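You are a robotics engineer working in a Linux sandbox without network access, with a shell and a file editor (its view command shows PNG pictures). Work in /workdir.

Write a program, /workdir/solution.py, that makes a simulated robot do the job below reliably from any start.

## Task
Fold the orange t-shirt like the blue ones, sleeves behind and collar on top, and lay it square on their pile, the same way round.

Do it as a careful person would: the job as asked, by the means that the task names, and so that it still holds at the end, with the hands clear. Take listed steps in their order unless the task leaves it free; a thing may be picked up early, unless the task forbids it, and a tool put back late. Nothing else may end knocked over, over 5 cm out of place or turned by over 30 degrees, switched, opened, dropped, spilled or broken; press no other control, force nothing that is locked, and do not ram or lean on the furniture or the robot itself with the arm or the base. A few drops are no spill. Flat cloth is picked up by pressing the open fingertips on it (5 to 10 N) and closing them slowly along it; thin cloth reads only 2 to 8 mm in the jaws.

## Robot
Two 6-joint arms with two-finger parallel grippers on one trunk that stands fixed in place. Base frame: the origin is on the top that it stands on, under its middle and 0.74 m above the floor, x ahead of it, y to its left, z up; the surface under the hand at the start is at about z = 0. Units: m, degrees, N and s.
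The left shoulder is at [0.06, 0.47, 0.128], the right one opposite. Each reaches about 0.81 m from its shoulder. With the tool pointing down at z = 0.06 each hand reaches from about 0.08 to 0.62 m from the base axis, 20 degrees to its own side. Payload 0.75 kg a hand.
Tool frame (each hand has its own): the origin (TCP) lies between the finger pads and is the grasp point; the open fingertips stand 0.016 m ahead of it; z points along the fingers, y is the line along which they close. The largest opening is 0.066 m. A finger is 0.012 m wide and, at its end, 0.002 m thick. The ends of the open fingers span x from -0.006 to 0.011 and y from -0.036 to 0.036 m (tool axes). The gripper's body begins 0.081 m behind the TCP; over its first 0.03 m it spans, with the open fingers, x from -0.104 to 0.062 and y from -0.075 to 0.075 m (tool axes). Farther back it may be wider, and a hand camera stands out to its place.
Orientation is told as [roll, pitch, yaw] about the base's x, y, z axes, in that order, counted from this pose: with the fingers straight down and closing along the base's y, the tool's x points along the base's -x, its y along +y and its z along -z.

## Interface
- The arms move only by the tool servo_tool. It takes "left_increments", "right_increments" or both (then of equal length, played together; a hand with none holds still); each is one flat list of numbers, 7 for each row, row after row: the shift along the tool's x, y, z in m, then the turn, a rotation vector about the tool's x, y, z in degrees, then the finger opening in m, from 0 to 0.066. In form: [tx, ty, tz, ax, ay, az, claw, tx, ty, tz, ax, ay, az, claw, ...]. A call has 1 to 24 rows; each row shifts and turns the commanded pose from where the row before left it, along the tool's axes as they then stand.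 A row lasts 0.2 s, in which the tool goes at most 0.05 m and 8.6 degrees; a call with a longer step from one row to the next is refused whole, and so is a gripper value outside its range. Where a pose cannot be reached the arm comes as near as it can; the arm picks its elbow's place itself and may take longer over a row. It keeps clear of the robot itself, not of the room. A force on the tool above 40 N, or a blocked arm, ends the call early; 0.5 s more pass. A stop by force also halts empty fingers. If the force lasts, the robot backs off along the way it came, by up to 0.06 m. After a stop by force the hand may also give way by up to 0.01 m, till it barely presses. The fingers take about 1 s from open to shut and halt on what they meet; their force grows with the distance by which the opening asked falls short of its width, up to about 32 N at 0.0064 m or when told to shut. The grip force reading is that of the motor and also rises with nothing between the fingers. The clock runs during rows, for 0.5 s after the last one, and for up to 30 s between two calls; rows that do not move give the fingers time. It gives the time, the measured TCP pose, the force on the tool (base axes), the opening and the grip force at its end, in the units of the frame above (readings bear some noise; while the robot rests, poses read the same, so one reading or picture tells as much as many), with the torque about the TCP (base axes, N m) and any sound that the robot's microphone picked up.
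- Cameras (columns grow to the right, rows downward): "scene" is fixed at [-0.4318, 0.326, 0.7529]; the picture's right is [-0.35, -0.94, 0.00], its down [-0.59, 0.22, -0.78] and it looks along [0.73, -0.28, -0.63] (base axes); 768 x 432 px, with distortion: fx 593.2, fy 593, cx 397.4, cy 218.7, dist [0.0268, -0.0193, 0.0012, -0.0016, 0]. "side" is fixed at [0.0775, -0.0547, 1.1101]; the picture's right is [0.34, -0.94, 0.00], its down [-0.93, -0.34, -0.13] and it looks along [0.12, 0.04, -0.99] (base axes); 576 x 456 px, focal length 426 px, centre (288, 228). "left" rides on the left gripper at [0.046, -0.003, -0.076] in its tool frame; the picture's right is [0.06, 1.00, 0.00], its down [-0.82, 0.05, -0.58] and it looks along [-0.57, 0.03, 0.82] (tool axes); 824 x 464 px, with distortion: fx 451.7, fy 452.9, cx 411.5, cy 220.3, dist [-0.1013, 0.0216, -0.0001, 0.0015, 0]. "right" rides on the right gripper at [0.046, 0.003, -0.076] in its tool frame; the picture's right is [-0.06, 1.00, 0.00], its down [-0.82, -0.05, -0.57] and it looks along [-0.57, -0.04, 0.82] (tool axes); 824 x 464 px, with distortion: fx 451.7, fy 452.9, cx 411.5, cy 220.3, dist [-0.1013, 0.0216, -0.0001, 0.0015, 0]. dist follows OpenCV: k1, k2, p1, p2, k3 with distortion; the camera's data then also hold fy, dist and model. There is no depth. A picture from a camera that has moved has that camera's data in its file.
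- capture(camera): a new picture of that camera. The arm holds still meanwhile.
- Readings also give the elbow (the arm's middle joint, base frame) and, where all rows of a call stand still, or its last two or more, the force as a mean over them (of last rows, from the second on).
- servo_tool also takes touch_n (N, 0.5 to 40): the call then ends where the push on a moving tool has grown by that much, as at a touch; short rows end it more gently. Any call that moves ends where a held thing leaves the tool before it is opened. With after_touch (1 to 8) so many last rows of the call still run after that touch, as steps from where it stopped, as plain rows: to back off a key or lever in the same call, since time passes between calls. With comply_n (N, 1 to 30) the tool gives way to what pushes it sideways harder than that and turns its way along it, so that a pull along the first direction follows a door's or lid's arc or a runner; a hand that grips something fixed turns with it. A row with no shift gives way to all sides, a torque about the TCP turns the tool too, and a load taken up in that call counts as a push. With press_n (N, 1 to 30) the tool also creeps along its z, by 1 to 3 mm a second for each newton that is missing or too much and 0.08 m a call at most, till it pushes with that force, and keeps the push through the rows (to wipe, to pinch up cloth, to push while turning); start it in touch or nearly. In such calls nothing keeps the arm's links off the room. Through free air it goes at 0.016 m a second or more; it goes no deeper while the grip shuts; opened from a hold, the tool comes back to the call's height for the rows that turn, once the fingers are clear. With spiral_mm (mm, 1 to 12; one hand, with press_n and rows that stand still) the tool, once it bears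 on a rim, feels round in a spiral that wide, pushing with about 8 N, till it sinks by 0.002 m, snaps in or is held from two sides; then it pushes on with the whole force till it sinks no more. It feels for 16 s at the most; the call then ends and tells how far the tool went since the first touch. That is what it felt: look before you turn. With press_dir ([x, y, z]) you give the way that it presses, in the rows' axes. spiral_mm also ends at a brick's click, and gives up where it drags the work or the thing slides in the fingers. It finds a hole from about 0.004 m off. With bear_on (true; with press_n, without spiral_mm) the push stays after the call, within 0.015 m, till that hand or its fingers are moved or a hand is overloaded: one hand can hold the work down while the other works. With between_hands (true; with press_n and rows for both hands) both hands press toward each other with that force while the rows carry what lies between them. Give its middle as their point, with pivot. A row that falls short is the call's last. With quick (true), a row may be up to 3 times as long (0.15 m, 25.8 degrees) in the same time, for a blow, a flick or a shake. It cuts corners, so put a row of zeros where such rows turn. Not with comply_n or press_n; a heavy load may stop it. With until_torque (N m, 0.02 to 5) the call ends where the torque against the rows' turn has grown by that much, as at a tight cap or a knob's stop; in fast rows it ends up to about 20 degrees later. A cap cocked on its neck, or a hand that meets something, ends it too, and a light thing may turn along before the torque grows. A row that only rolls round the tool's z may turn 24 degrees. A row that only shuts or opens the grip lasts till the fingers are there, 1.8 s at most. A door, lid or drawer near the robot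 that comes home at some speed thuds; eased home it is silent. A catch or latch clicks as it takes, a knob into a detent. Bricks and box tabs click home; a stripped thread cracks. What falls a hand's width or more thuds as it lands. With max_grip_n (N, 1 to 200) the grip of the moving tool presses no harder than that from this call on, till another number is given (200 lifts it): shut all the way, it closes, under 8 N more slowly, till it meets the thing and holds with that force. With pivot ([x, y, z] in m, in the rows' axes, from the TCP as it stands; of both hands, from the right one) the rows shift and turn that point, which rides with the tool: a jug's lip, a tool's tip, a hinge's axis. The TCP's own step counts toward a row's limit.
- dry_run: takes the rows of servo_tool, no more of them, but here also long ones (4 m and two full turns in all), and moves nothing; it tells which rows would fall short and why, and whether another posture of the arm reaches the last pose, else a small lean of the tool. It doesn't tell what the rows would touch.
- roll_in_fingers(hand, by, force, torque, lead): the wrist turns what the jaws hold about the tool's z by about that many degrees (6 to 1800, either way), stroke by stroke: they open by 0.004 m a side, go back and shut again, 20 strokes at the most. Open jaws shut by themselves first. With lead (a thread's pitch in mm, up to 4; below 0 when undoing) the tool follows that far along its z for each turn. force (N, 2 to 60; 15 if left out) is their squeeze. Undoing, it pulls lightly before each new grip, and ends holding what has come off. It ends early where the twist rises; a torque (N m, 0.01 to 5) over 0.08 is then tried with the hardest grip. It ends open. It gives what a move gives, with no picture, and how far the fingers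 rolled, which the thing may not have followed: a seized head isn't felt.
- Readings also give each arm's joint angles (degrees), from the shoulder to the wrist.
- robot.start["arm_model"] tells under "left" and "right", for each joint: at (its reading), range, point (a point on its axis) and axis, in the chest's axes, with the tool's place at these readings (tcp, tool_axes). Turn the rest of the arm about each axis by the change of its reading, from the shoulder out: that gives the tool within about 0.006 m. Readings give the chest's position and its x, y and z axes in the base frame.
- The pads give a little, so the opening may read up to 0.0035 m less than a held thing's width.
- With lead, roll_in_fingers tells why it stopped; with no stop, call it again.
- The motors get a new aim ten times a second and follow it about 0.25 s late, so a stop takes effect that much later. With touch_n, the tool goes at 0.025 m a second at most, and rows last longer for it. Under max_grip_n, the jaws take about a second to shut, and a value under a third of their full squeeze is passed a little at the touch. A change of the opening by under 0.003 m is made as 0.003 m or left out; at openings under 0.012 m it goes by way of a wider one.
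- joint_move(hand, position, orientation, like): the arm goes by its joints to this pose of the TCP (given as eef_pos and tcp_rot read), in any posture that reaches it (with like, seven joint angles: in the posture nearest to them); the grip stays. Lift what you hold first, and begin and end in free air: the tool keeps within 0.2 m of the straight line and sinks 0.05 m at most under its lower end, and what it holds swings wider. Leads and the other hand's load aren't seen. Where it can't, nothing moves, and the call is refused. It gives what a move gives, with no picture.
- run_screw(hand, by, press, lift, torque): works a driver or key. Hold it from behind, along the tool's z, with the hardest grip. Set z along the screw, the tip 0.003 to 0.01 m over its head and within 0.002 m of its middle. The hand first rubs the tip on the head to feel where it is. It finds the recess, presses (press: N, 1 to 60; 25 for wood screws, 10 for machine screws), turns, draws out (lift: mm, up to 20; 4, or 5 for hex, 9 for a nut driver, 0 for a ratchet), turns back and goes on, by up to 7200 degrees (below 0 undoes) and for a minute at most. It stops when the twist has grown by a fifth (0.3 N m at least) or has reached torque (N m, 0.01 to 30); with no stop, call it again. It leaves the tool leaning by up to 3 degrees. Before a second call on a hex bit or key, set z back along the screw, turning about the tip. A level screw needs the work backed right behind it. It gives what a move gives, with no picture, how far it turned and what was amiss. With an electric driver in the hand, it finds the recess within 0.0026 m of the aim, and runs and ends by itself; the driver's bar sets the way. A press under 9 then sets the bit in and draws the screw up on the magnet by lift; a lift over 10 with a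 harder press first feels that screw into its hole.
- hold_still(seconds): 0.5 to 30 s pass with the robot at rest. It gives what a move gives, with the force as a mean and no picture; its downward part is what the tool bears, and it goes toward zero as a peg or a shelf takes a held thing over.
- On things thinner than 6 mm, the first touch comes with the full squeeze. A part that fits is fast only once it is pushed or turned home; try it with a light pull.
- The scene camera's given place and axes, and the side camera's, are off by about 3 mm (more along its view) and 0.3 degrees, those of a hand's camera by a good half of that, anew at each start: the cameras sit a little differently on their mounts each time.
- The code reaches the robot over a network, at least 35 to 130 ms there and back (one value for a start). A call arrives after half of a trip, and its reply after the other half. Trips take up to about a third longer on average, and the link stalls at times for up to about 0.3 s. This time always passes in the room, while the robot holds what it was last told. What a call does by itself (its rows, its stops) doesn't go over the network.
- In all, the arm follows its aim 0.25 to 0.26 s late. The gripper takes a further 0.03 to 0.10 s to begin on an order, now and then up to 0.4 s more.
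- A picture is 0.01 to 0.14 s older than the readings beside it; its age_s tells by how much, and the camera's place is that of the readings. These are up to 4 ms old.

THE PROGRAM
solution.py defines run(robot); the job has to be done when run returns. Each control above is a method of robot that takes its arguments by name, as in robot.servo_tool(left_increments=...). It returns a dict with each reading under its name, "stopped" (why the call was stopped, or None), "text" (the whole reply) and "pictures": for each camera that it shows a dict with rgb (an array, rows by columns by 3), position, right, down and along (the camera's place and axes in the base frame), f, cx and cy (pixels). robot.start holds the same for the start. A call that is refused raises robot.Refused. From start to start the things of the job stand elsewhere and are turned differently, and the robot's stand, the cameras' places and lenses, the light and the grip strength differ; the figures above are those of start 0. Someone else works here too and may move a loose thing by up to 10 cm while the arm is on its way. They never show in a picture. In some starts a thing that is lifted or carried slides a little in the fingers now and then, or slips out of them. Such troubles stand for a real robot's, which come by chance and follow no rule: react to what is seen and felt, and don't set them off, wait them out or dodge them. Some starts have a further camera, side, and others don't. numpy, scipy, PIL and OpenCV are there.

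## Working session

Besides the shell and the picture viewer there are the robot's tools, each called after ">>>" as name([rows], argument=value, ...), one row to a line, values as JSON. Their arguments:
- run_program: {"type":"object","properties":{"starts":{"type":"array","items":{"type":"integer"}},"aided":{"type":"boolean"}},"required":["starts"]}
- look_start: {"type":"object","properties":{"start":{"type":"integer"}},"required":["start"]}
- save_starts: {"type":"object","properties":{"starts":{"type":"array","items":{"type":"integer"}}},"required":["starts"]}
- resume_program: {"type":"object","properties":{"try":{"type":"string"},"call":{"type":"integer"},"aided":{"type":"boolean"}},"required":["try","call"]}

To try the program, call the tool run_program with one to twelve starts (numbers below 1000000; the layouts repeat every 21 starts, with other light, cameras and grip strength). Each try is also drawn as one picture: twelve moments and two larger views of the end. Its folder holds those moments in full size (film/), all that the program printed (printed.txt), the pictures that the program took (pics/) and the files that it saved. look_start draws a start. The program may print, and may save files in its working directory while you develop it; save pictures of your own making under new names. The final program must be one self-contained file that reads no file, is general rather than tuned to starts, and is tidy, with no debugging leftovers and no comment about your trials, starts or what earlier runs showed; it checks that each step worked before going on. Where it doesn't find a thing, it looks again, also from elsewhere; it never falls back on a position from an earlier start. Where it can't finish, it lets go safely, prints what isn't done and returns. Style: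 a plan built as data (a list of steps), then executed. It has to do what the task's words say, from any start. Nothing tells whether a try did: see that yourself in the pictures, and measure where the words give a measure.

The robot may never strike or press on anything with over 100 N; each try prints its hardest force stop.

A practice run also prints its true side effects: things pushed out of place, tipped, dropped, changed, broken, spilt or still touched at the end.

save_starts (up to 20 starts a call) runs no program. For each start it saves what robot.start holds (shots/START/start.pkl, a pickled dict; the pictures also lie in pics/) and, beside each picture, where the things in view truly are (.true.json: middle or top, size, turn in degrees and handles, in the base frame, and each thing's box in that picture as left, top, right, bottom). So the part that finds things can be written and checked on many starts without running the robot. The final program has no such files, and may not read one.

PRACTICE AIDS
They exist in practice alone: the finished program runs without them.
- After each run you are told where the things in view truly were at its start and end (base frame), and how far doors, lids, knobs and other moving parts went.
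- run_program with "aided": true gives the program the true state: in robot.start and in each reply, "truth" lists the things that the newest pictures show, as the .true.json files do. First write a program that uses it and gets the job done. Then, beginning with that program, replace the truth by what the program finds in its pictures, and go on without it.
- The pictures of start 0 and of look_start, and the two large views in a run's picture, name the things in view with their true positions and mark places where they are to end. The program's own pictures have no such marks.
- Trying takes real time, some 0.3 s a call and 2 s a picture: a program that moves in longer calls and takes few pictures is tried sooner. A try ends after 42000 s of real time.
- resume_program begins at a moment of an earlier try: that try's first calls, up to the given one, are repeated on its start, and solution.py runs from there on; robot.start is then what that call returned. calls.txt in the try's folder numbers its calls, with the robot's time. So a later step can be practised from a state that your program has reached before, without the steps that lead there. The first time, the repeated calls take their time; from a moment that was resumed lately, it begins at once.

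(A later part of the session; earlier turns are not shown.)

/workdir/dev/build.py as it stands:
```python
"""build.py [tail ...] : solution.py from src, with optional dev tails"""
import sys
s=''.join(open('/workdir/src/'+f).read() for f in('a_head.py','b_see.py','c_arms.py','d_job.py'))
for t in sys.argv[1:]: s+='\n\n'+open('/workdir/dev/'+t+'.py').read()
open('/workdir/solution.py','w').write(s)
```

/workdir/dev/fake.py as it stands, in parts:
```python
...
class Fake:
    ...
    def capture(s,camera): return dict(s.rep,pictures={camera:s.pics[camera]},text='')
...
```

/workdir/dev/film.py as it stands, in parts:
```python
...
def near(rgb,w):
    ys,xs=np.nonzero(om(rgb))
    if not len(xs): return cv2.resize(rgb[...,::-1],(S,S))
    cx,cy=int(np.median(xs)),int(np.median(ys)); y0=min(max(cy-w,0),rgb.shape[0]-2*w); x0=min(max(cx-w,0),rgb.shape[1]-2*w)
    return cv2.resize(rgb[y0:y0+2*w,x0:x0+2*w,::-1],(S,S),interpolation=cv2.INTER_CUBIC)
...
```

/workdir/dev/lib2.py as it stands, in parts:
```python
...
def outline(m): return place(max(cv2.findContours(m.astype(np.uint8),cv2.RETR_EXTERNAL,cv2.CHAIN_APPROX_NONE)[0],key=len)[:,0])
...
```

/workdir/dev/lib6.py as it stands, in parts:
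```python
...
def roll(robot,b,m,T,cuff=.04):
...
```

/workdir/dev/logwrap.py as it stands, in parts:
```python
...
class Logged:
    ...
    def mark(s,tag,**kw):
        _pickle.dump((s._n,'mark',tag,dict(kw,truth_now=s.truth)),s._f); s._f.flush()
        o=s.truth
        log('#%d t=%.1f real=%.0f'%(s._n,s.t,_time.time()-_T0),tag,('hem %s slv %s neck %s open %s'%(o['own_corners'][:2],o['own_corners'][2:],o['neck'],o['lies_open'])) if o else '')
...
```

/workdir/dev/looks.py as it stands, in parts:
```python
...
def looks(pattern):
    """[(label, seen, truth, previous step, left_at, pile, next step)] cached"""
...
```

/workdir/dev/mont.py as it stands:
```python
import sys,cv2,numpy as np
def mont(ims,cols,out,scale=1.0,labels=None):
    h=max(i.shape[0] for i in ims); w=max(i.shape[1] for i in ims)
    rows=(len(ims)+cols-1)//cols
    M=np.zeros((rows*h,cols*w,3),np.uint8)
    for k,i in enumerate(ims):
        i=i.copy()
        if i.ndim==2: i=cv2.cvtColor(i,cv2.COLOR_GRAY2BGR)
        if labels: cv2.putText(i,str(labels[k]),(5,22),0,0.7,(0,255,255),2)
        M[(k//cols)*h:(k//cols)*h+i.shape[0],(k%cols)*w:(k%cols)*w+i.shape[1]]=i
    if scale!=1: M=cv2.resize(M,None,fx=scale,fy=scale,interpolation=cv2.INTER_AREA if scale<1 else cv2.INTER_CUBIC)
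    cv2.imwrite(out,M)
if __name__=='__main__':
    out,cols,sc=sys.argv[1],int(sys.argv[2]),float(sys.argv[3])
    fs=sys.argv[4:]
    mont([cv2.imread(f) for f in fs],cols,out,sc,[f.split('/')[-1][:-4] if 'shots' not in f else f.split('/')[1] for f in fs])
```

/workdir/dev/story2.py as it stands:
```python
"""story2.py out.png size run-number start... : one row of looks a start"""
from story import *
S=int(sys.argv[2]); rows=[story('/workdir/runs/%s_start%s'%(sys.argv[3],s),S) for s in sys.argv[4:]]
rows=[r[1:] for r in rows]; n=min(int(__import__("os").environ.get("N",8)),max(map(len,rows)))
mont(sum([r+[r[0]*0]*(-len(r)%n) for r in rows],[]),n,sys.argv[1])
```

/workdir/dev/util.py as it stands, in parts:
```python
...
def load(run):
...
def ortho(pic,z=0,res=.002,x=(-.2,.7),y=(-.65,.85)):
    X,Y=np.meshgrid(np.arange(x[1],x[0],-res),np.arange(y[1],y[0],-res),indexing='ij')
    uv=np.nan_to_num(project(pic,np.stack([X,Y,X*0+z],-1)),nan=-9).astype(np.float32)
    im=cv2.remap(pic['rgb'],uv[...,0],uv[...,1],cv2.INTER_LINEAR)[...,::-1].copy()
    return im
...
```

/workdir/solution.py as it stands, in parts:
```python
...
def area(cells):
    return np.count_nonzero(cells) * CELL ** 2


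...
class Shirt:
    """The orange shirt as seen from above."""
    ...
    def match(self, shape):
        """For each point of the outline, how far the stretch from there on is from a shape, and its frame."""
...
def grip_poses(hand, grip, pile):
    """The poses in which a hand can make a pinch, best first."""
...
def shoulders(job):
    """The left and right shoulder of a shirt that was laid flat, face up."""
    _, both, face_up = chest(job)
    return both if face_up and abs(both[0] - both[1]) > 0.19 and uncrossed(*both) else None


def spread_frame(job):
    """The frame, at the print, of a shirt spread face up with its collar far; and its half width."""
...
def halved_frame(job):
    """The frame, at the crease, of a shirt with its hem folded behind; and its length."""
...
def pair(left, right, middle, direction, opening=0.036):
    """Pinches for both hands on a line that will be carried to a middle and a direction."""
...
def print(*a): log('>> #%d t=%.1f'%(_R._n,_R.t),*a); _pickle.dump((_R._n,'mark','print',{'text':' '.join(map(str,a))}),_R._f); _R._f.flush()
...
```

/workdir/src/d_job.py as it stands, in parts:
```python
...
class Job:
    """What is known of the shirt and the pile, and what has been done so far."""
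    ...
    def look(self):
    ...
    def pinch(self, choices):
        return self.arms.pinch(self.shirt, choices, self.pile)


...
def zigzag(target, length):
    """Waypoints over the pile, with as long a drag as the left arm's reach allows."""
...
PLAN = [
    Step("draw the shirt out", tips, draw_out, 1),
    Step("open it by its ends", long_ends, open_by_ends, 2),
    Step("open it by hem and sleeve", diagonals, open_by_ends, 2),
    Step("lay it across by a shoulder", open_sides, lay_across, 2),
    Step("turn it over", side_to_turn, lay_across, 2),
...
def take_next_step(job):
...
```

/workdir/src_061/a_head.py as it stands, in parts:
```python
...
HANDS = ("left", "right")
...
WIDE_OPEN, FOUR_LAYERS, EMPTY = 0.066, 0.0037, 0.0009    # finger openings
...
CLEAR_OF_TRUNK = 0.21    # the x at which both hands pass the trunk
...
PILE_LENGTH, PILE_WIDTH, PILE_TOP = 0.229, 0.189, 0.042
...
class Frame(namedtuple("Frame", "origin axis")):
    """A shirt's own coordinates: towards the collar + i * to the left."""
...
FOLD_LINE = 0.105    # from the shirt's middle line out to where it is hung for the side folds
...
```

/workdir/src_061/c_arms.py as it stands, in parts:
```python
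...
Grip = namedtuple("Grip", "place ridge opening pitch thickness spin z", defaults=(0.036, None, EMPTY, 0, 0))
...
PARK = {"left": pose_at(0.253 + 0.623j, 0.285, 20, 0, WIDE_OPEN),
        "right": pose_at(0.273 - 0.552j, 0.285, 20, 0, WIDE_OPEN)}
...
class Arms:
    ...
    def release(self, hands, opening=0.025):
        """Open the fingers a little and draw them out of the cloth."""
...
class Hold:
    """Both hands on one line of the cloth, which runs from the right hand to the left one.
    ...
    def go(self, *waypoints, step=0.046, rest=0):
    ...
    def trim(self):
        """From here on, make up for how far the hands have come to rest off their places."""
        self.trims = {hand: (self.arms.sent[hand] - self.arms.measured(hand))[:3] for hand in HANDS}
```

View /workdir/view/a.png

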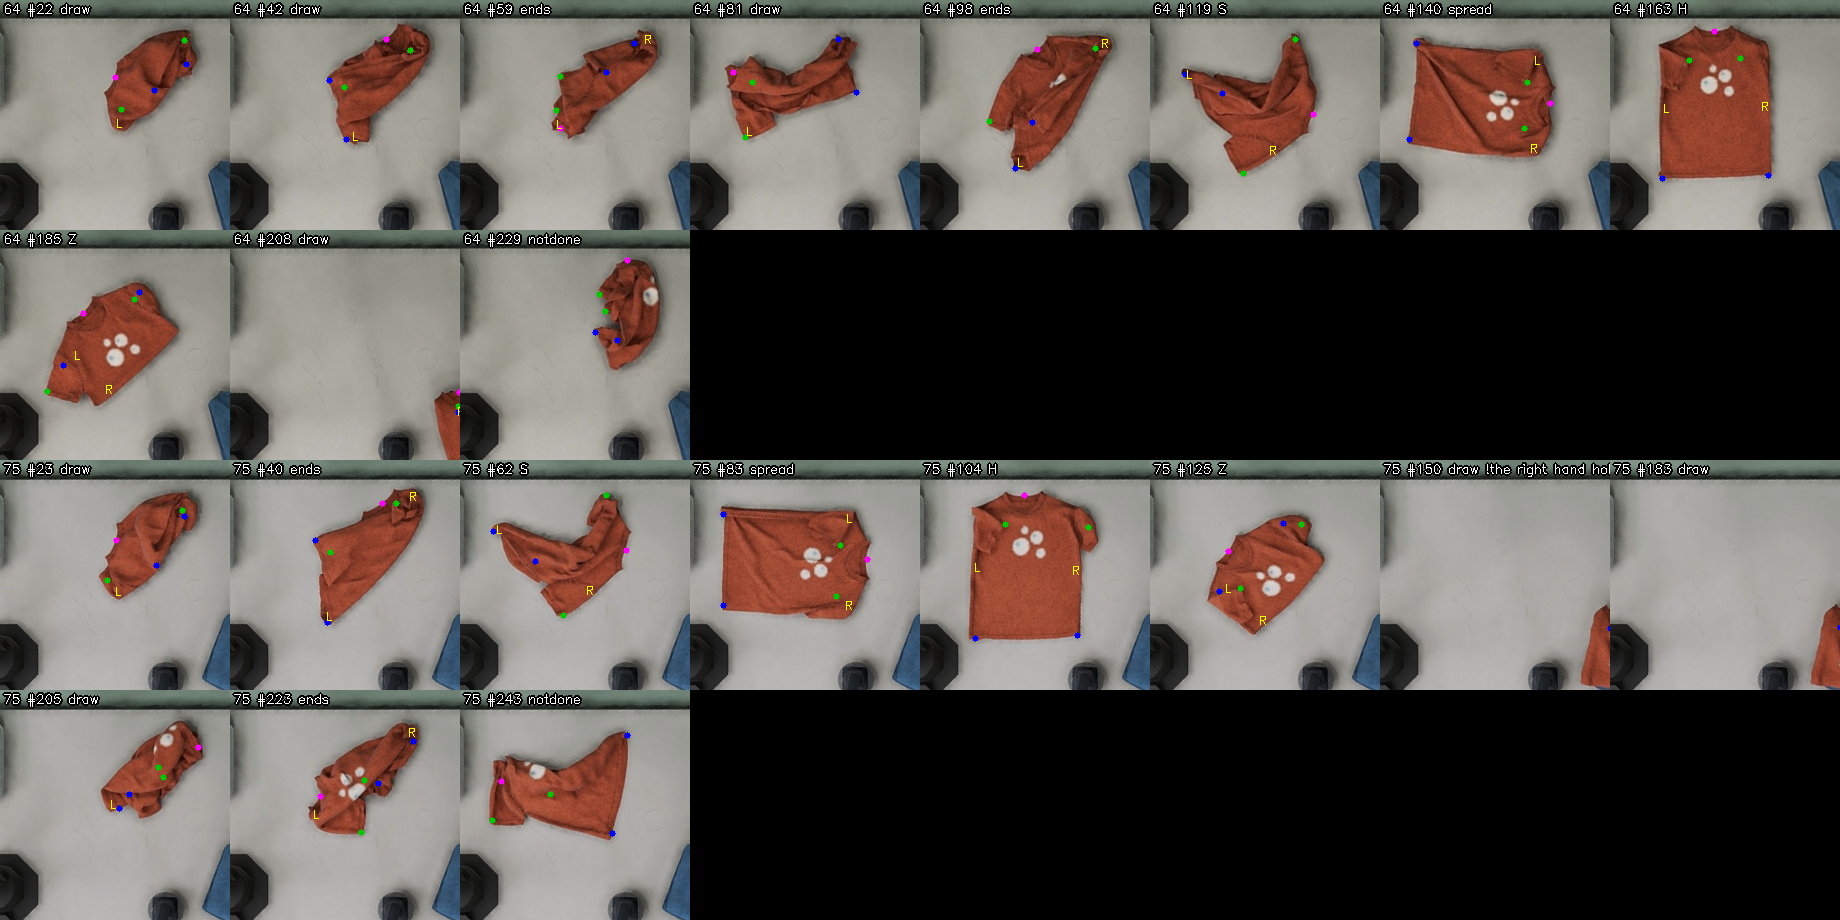

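View /workdir/view/b.png

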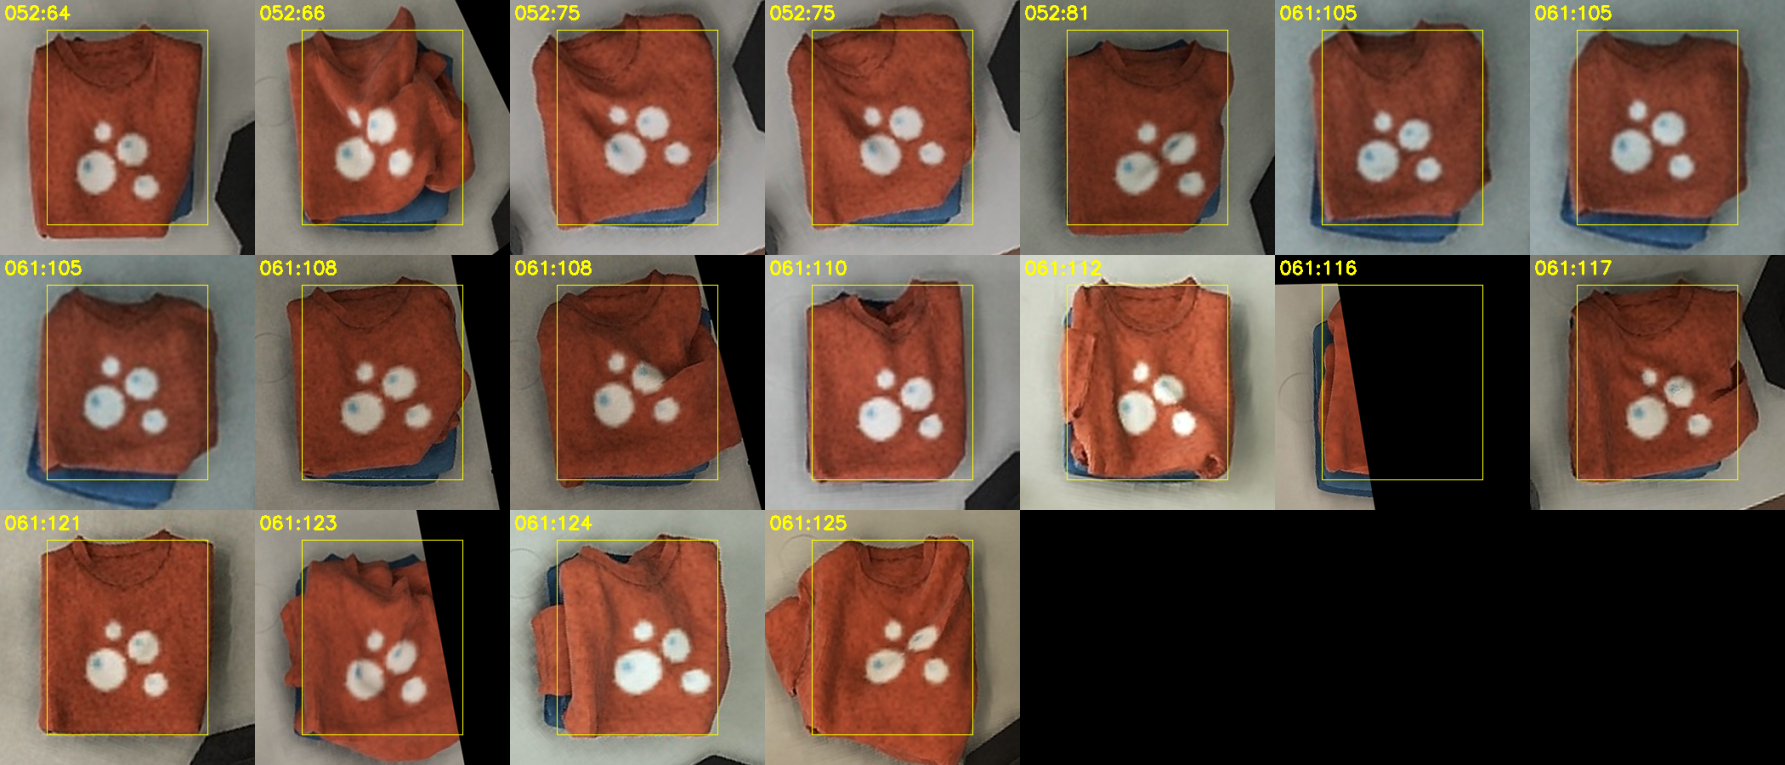

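```bash
cd /workdir; tail -5 runs/066_start124/calls.txt; cat > dev/vb.py <<'E'
RUN=int(_os.getcwd().split('/')[-1].split('_')[0]) if '_start' in _os.getcwd() else 0
def lay_again(job,found):
    frame, length = found
    crease_end, collar_end = 0.02, 0.155
    hold = Hold(job.arms, job.pinch([{
        "left": Grip(frame(collar_end + 1j * FOLD_LINE), frame.axis, 0.05, -19, FOUR_LAYERS),
        "right": Grip(frame(crease_end + 1j * FOLD_LINE), frame.axis, 0.052, 27, FOUR_LAYERS)}]),
        floor=PILE_TOP + 0.02)
    hold.length += 0.018
    way = zigzag(Frame(job.pile((crease_end + collar_end - length) / 2 - job.aim_off), job.pile.axis), hold.length)
    over, direction, z = way[0][:3]
    hold.go((hold.middle - 0.06j * frame.axis, hold.direction, 0.2),
            (max(over.real, CLEAR_OF_TRUNK) + 1j * over.imag, direction, z), rest=1)
    hold.trim()
    for k in range(2):
        if k: hold.go((way[-1][0],direction,.16),(over,direction,z+.05),rest=1)
        hold.go(*way, step=0.025)
        for c in ('side','left','right'): _R.capture(camera=c)
        _R.mark('laid',pile=tuple(job.pile))
    job.arms.release(HANDS)
    return {"package": job.pile.origin}
PLAN[-2]=PLAN[-2]._replace(act=lay_again)
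PLAN[:]=[s for s in PLAN if s.act is not turn_sleeve_out]
def _run(robot):
    job=Job(robot); job.cameras=['side','scene']; arms=job.arms; job.left_at={'neck':.535+.18j}
    for h in HANDS: arms.sent[h]=PARK[h].copy()
    arms.astray.clear()
    for k in range(5):
        job.look()
        if job.package or k==4: break
        take_next_step(job)
E
python3 dev/build.py tail vb
```

```text
120 167.7 s servo_tool
121 169.1 s servo_tool
122 171.7 s servo_tool
123 171.8 s capture
124 171.9 s capture
```

>>> resume_program(try="066_start124", call=122, aided=true)

```text
start 124: the program ran to its end; ended at 270 s after 76 calls; force stops 0; side effects: none; picture: runs/068_start124/film.png
truly, at the start (base frame, m): orange t-shirt middle [0.213, 0.08, 0.028], its own corners (two of the hem, then the upper outer ends) [[0.17, 0.053, 0.002], [0.194, 0.11, 0.002], [0.157, 0.133, 0.01], [0.224, 0.012, 0.001]], the middle of its top edge [0.274, 0.096, 0.016], 20% lying open; shallow washing basket middle [0.48, 0.55, 0.03], turned -90.0 degrees; folded blue t-shirt middle [0.266, -0.271, 0.031], turned -73.0 degrees; folded blue t-shirt middle [0.264, -0.264, 0.01], turned -76.0 degrees
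truly, at the end (base frame, m): orange t-shirt middle [0.249, -0.27, 0.056], its own corners (two of the hem, then the upper outer ends) [[0.299, -0.229, 0.058], [0.338, -0.271, 0.045], [0.272, -0.214, 0.043], [0.267, -0.264, 0.048]], the middle of its top edge [0.355, -0.238, 0.043], 28% lying open; shallow washing basket middle [0.48, 0.55, 0.03], turned -90.0 degrees; folded blue t-shirt middle [0.266, -0.271, 0.031], turned -73.0 degrees; folded blue t-shirt middle [0.264, -0.264, 0.01], turned -76.0 degrees
```

```bash
cd /workdir; cat runs/068_start124/log.txt | grep -v "pile\|shift" | cut -c1-170; cd dev; python3 story.py ../view/a.png 5 360 068_start124
cat > lv.py <<'E'
from util import *
ims=[]
for r in sys.argv[1:]:
    last={}
    for n,name,kw,d in load('/workdir/runs/'+r):
        if name!='mark': last.update(d.get('pictures') or {}); continue
        if kw=='laid':
            c=d['pile'][0]; f=lambda k:cv2.resize(ortho(last[k],.054,.001,(c.real-.2,c.real+.2),(c.imag-.2,c.imag+.2)),(350,350),interpolation=cv2.INTER_AREA)
            ims.append(np.hstack([f('side'),f('scene')]+[cv2.resize(last[k]['rgb'][...,::-1],(600,350)) for k in('left','right')]))
cv2.imwrite('/workdir/view/b.png',np.vstack(ims))
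E
python3 lv.py 068_start124
```

```text
#2 t=171.7 real=120 look top 0.036 open 0.78
>> #2 t=171.7 spread it face up
#11 t=180.2 real=145 grips top 0.036 open 0.78
    press #11 t=180.2 left [0.411 0.289 0.004] [  0.  -0. -45.] err [ 1.  1. 12.] F [-0.4, 0.1, 14.5] op 0.0348 0.5
    press #11 t=180.2 right [0.482 0.075 0.007] [33. 15. 21.] err [ 3. -2. 15.] F [5.8, 5.7, 9.1] op 0.0346 0.2
    hold #14 t=190.6 left [0.209 0.309 0.429] [ 14.  -0. -45.] err [ 4. -1. -1.] F [1.6, 1.2, -7.3] op 0.0021 33.3
    hold #14 t=190.6 right [0.211 0.058 0.417] [46. -0. -7.] err [  6.   8. -13.] F [0.3, -0.3, -7.7] op 0.0034 33.1
#15 t=190.6 real=228 hang top 0.44 open 0.21
    hold #16 t=194.3 left [0.476 0.307 0.022] [ -1.  -0. -70.] err [-9. -3.  2.] F [-10.2, 2.5, -0.4] op 0.0021 33.1
    hold #16 t=194.3 right [0.476 0.048 0.02 ] [23.  0. 12.] err [-9. -2.  0.] F [-12.5, -12.4, 0.2] op 0.0034 32.8
#17 t=194.3 real=251 hang top 0.041 open 0.85
#22 t=200.3 real=271 look top 0.03 open 0.88
>> #22 t=200.3 fold the hem behind
#32 t=209.2 real=287 grips top 0.031 open 0.88
    press #32 t=209.2 left [0.302 0.295 0.002] [ -0.   0. -47.] err [-1.  0.  9.] F [-1.5, 1.9, 17.5] op 0.0333 1.1
    press #32 t=209.2 right [0.345 0.018 0.003] [-0.  0. 37.] err [ 3. -3. 12.] F [1.2, 1.4, 9.1] op 0.0333 0.0
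    hold #35 t=219.3 left [0.297 0.377 0.248] [ -1.  -0. -26.] err [-2. -1. -2.] F [-3.2, 1.4, -5.8] op 0.0034 10.0
    hold #35 t=219.3 right [0.508 0.166 0.243] [79. -0. 87.] err [-10.   7.  -7.] F [-15.4, -17.5, -3.5] op 0.0042 9.5
#36 t=219.3 real=367 hang top 0.257 open 0.14
    hold #37 t=222.7 left [0.125 0.206 0.02 ] [-14.  21.  32.] err [3. 5. 3.] F [2.0, 6.0, 0.9] op 0.0034 9.3
    hold #37 t=222.7 right [ 0.336 -0.019  0.011] [37. -8. 78.] err [-5. -1. -6.] F [4.1, 10.8, -3.4] op 0.0039 8.3
#38 t=222.7 real=389 hang top 0.036 open 0.51
#43 t=228.2 real=407 look top 0.035 open 0.51
#53 t=237.0 real=434 grips top 0.031 open 0.51
    press #53 t=237.0 left [0.265 0.256 0.007] [  1. -19.  91.] err [ 2. -3. 14.] F [-4.0, 4.4, 23.7] op 0.0497 0.1
    press #53 t=237.0 right [0.163 0.177 0.01 ] [ 23. -15. -32.] err [ 5. -1. 16.] F [1.2, 6.2, 10.8] op 0.051 0.3
    hold #56 t=247.5 left [ 0.291 -0.16   0.354] [ 63. -19.  91.] err [-6. -5. -3.] F [-11.6, 16.2, -7.8] op 0.0049 33.3
    hold #56 t=247.5 right [ 0.158 -0.202  0.357] [ 17. -20. -46.] err [ 3.  2. -0.] F [4.4, 8.0, 6.1] op 0.0039 33.2
#57 t=247.5 real=527 hang top 0.373 open 0.11
    hold #59 t=254.0 left [ 0.28  -0.177  0.066] [ 33. -21.  86.] err [-19.  -4.  -2.] F [-9.9, 14.5, -0.5] op 0.0044 33.0
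    hold #59 t=254.0 right [ 0.147 -0.223  0.066] [  8. -27. -50.] err [ 2. -7.  2.] F [2.9, -6.7, 0.9] op 0.0039 32.9
#60 t=254.0 real=611 hang top 0.096 open 0.26
#63 t=254.0 real=616 laid top 0.096 open 0.26
    hold #64 t=256.9 left [ 0.288 -0.165  0.395] [ 72. -19.  91.] err [-15. -14. -16.] F [-2.5, -3.4, -0.7] op 0.0044 32.8
    hold #64 t=256.9 right [ 0.153 -0.206  0.407] [ 17. -21. -46.] err [ 1.  1. -0.] F [0.4, -5.5, -10.3] op 0.0039 33.2
#65 t=256.9 real=645 hang top 0.423 open 0.11
    hold #67 t=263.5 left [ 0.281 -0.176  0.061] [ 33. -21.  86.] err [-19.  -3.  -6.] F [-6.9, 5.8, -0.3] op 0.0042 32.8
    hold #67 t=263.5 right [ 0.147 -0.224  0.066] [  8. -28. -50.] err [ 2. -8.  2.] F [4.4, -7.0, 0.5] op 0.0039 32.4
#68 t=263.5 real=726 hang top 0.093 open 0.27
#71 t=263.5 real=733 laid top 0.093 open 0.27
#76 t=270.3 real=784 look top 0.092 open 0.28
```

View /workdir/view/a.png

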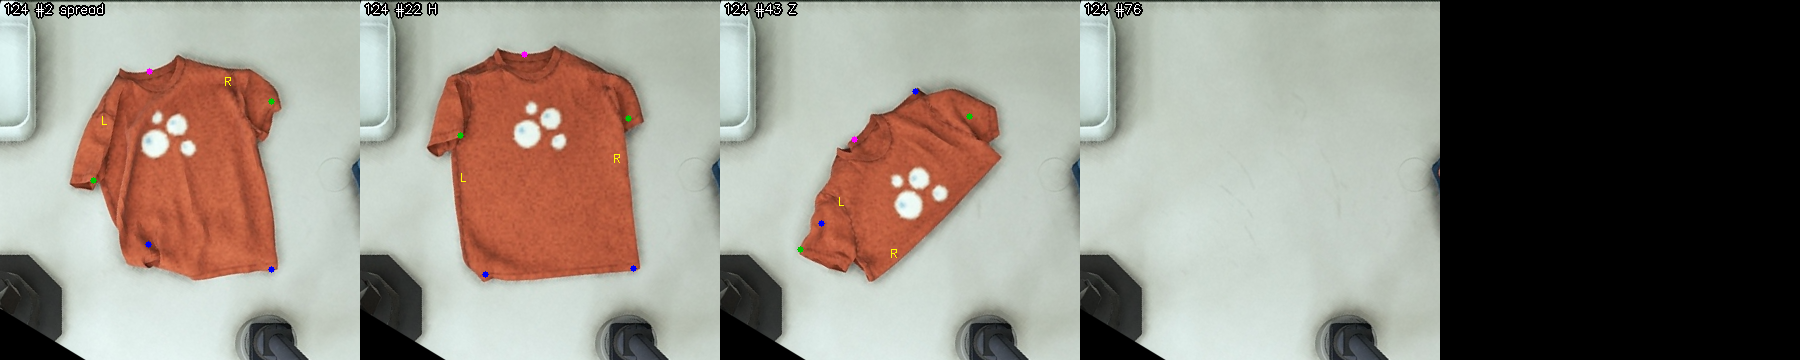

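View /workdir/view/b.png

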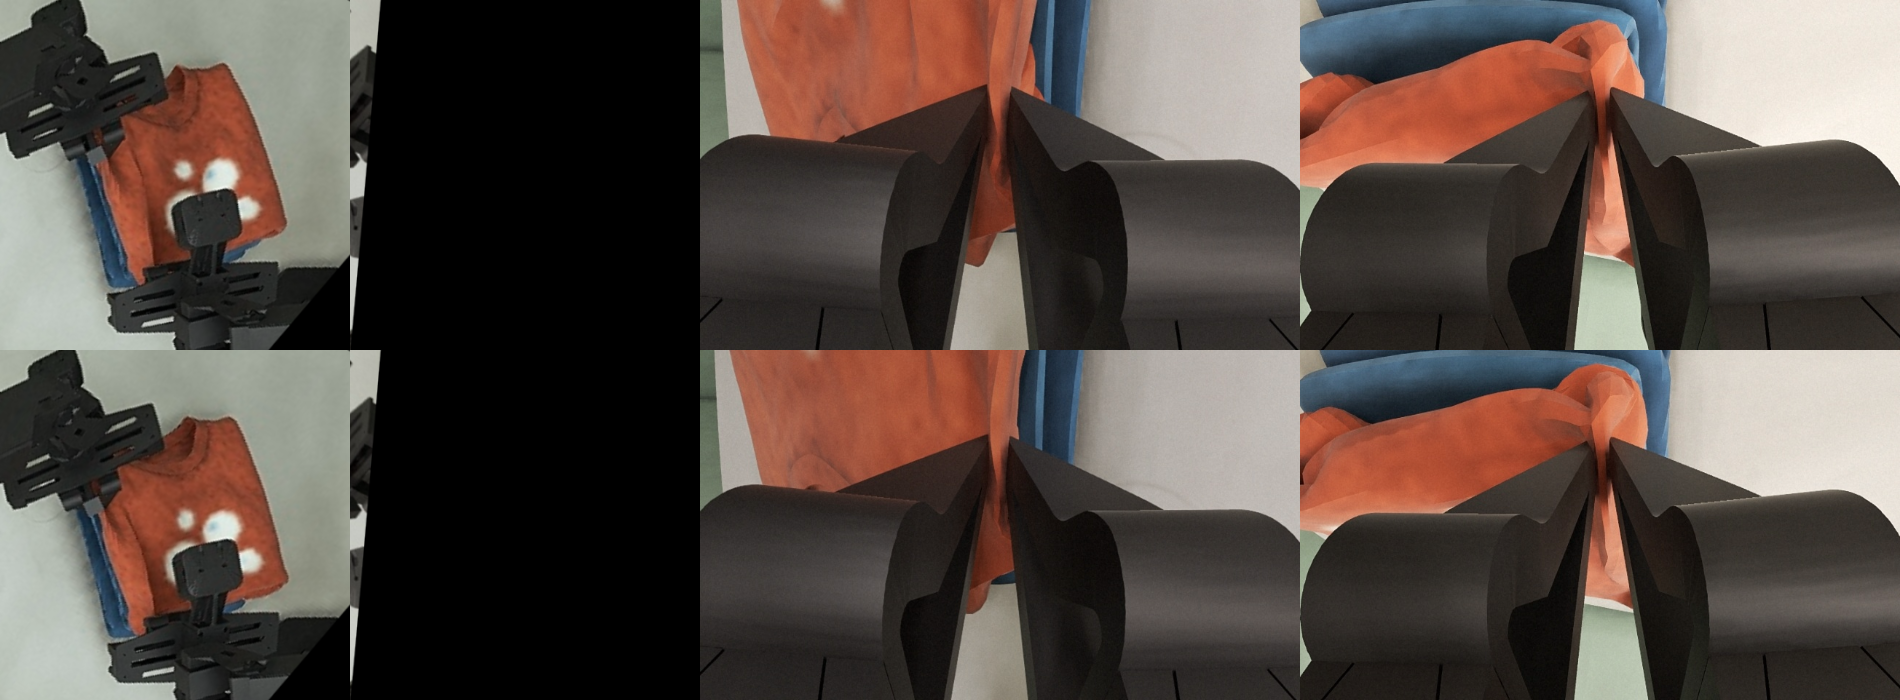

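```bash
cd /workdir; python3 dev/build.py; cd dev; N=8 python3 story2.py ../view/a.png 230 061 106 111 116; cat > t29.py <<'E'
from looks import *
import solution as S, types
want=sys.argv[2:]
for l in looks(sys.argv[1]):
    if l['label'] not in want: continue
    sh=S.Shirt(l['seen']/100.); job=types.SimpleNamespace(shirt=sh,left_at=l['left_at'],draws=0,missed=[]); t=l['truth']; neck=complex(*t['neck'][:2])
    half=round(abs(np.diff(S.NECK)).sum()/2/S.OUTLINE_STEP); m=np.roll(sh.match(S.NECK)[0],half); near=abs(sh.outline-neck)<.03
    print(l['label'],'neck',np.round(neck,3),'expected',l['left_at'],'best %.4f'%m.min(),np.round(sh.outline[m.argmin()],3),'at neck',near.any() and round(m[near].min(),4),'print %.2f'%(S.area(sh.white)/S.PRINT_AREA))
    import builtins
    S.all=lambda c:(print('   checks',[bool(x) for x in c]),builtins.all(c))[1]
    S.spread_frame(job); S.halved_frame(job); del S.all
    b=S.shoulders(job)
    if b:
        g=S.pair(*b,S.WORK_MIDDLE,90); print('   shoulders',np.round(b,3),[len(list(S.grip_poses(h,g[h],S.Frame(*l['pile'])))) for h in S.HANDS])
E
python3 t29.py '061*' 117#222 124#208 106#187 125#82 111#90 123#66 112#83; grep -n -B2 -A3 "out of reach" ../runs/061_start112/log.txt | cut -c1-250
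```

```text
106#187 neck (0.368-0.009j) expected {'held': (0.48+0.2j), 'neck': (0.36-0.024999999999999994j)} best 0.0054 (0.257+0.016j) at neck 0.0069 print 0.76
   checks [False, True, True, False, True]
111#90 neck (0.263+0.345j) expected {'held': (0.48+0.2j), 'neck': (0.36-0.024999999999999994j)} best 0.0024 (0.272+0.338j) at neck 0.0024 print 1.06
   checks [True, False, False, False, False]
112#83 neck (0.402-0.037j) expected {'held': (0.48+0.2j), 'neck': (0.36-0.024999999999999994j)} best 0.0046 (0.415-0.032j) at neck 0.0046 print 0.60
   shoulders [0.475+0.056j 0.281+0.007j] [97, 33]
117#222 neck (0.501+0.163j) expected {'held': (0.485+0.18j), 'neck': (0.535+0.18j)} best 0.0053 (0.505+0.067j) at neck 0.007 print 0.90
   checks [True, True, True, False, True]
123#66 neck (0.342-0.002j) expected {'held': (0.48+0.2j), 'neck': (0.36-0.024999999999999994j)} best 0.0045 (0.353-0j) at neck 0.0045 print 0.00
124#208 neck (0.368+0.234j) expected {'crease': np.complex128(0.228+0.088j)} best 0.0038 (0.421+0.168j) at neck 0.0067 print 1.05
   checks [False, False, True, False, False]
   checks [True, True, True, False]
125#82 neck (0.196+0.188j) expected {'held': (0.48+0.2j), 'neck': (0.36-0.024999999999999994j)} best 0.0076 (0.387+0.342j) at neck False print 0.00
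50-    pile (0.233-0.143j) 26.5 True err (-8-2j) 0.5
51->> #83 t=105.8 spread it face up
52:>> #84 t=105.8   the place to pinch is out of reach
53->> #84 t=105.8 open it by hem and sleeve
54-    shift 2j agree 0.93
55-    shift (2+8j) agree 0.95
```

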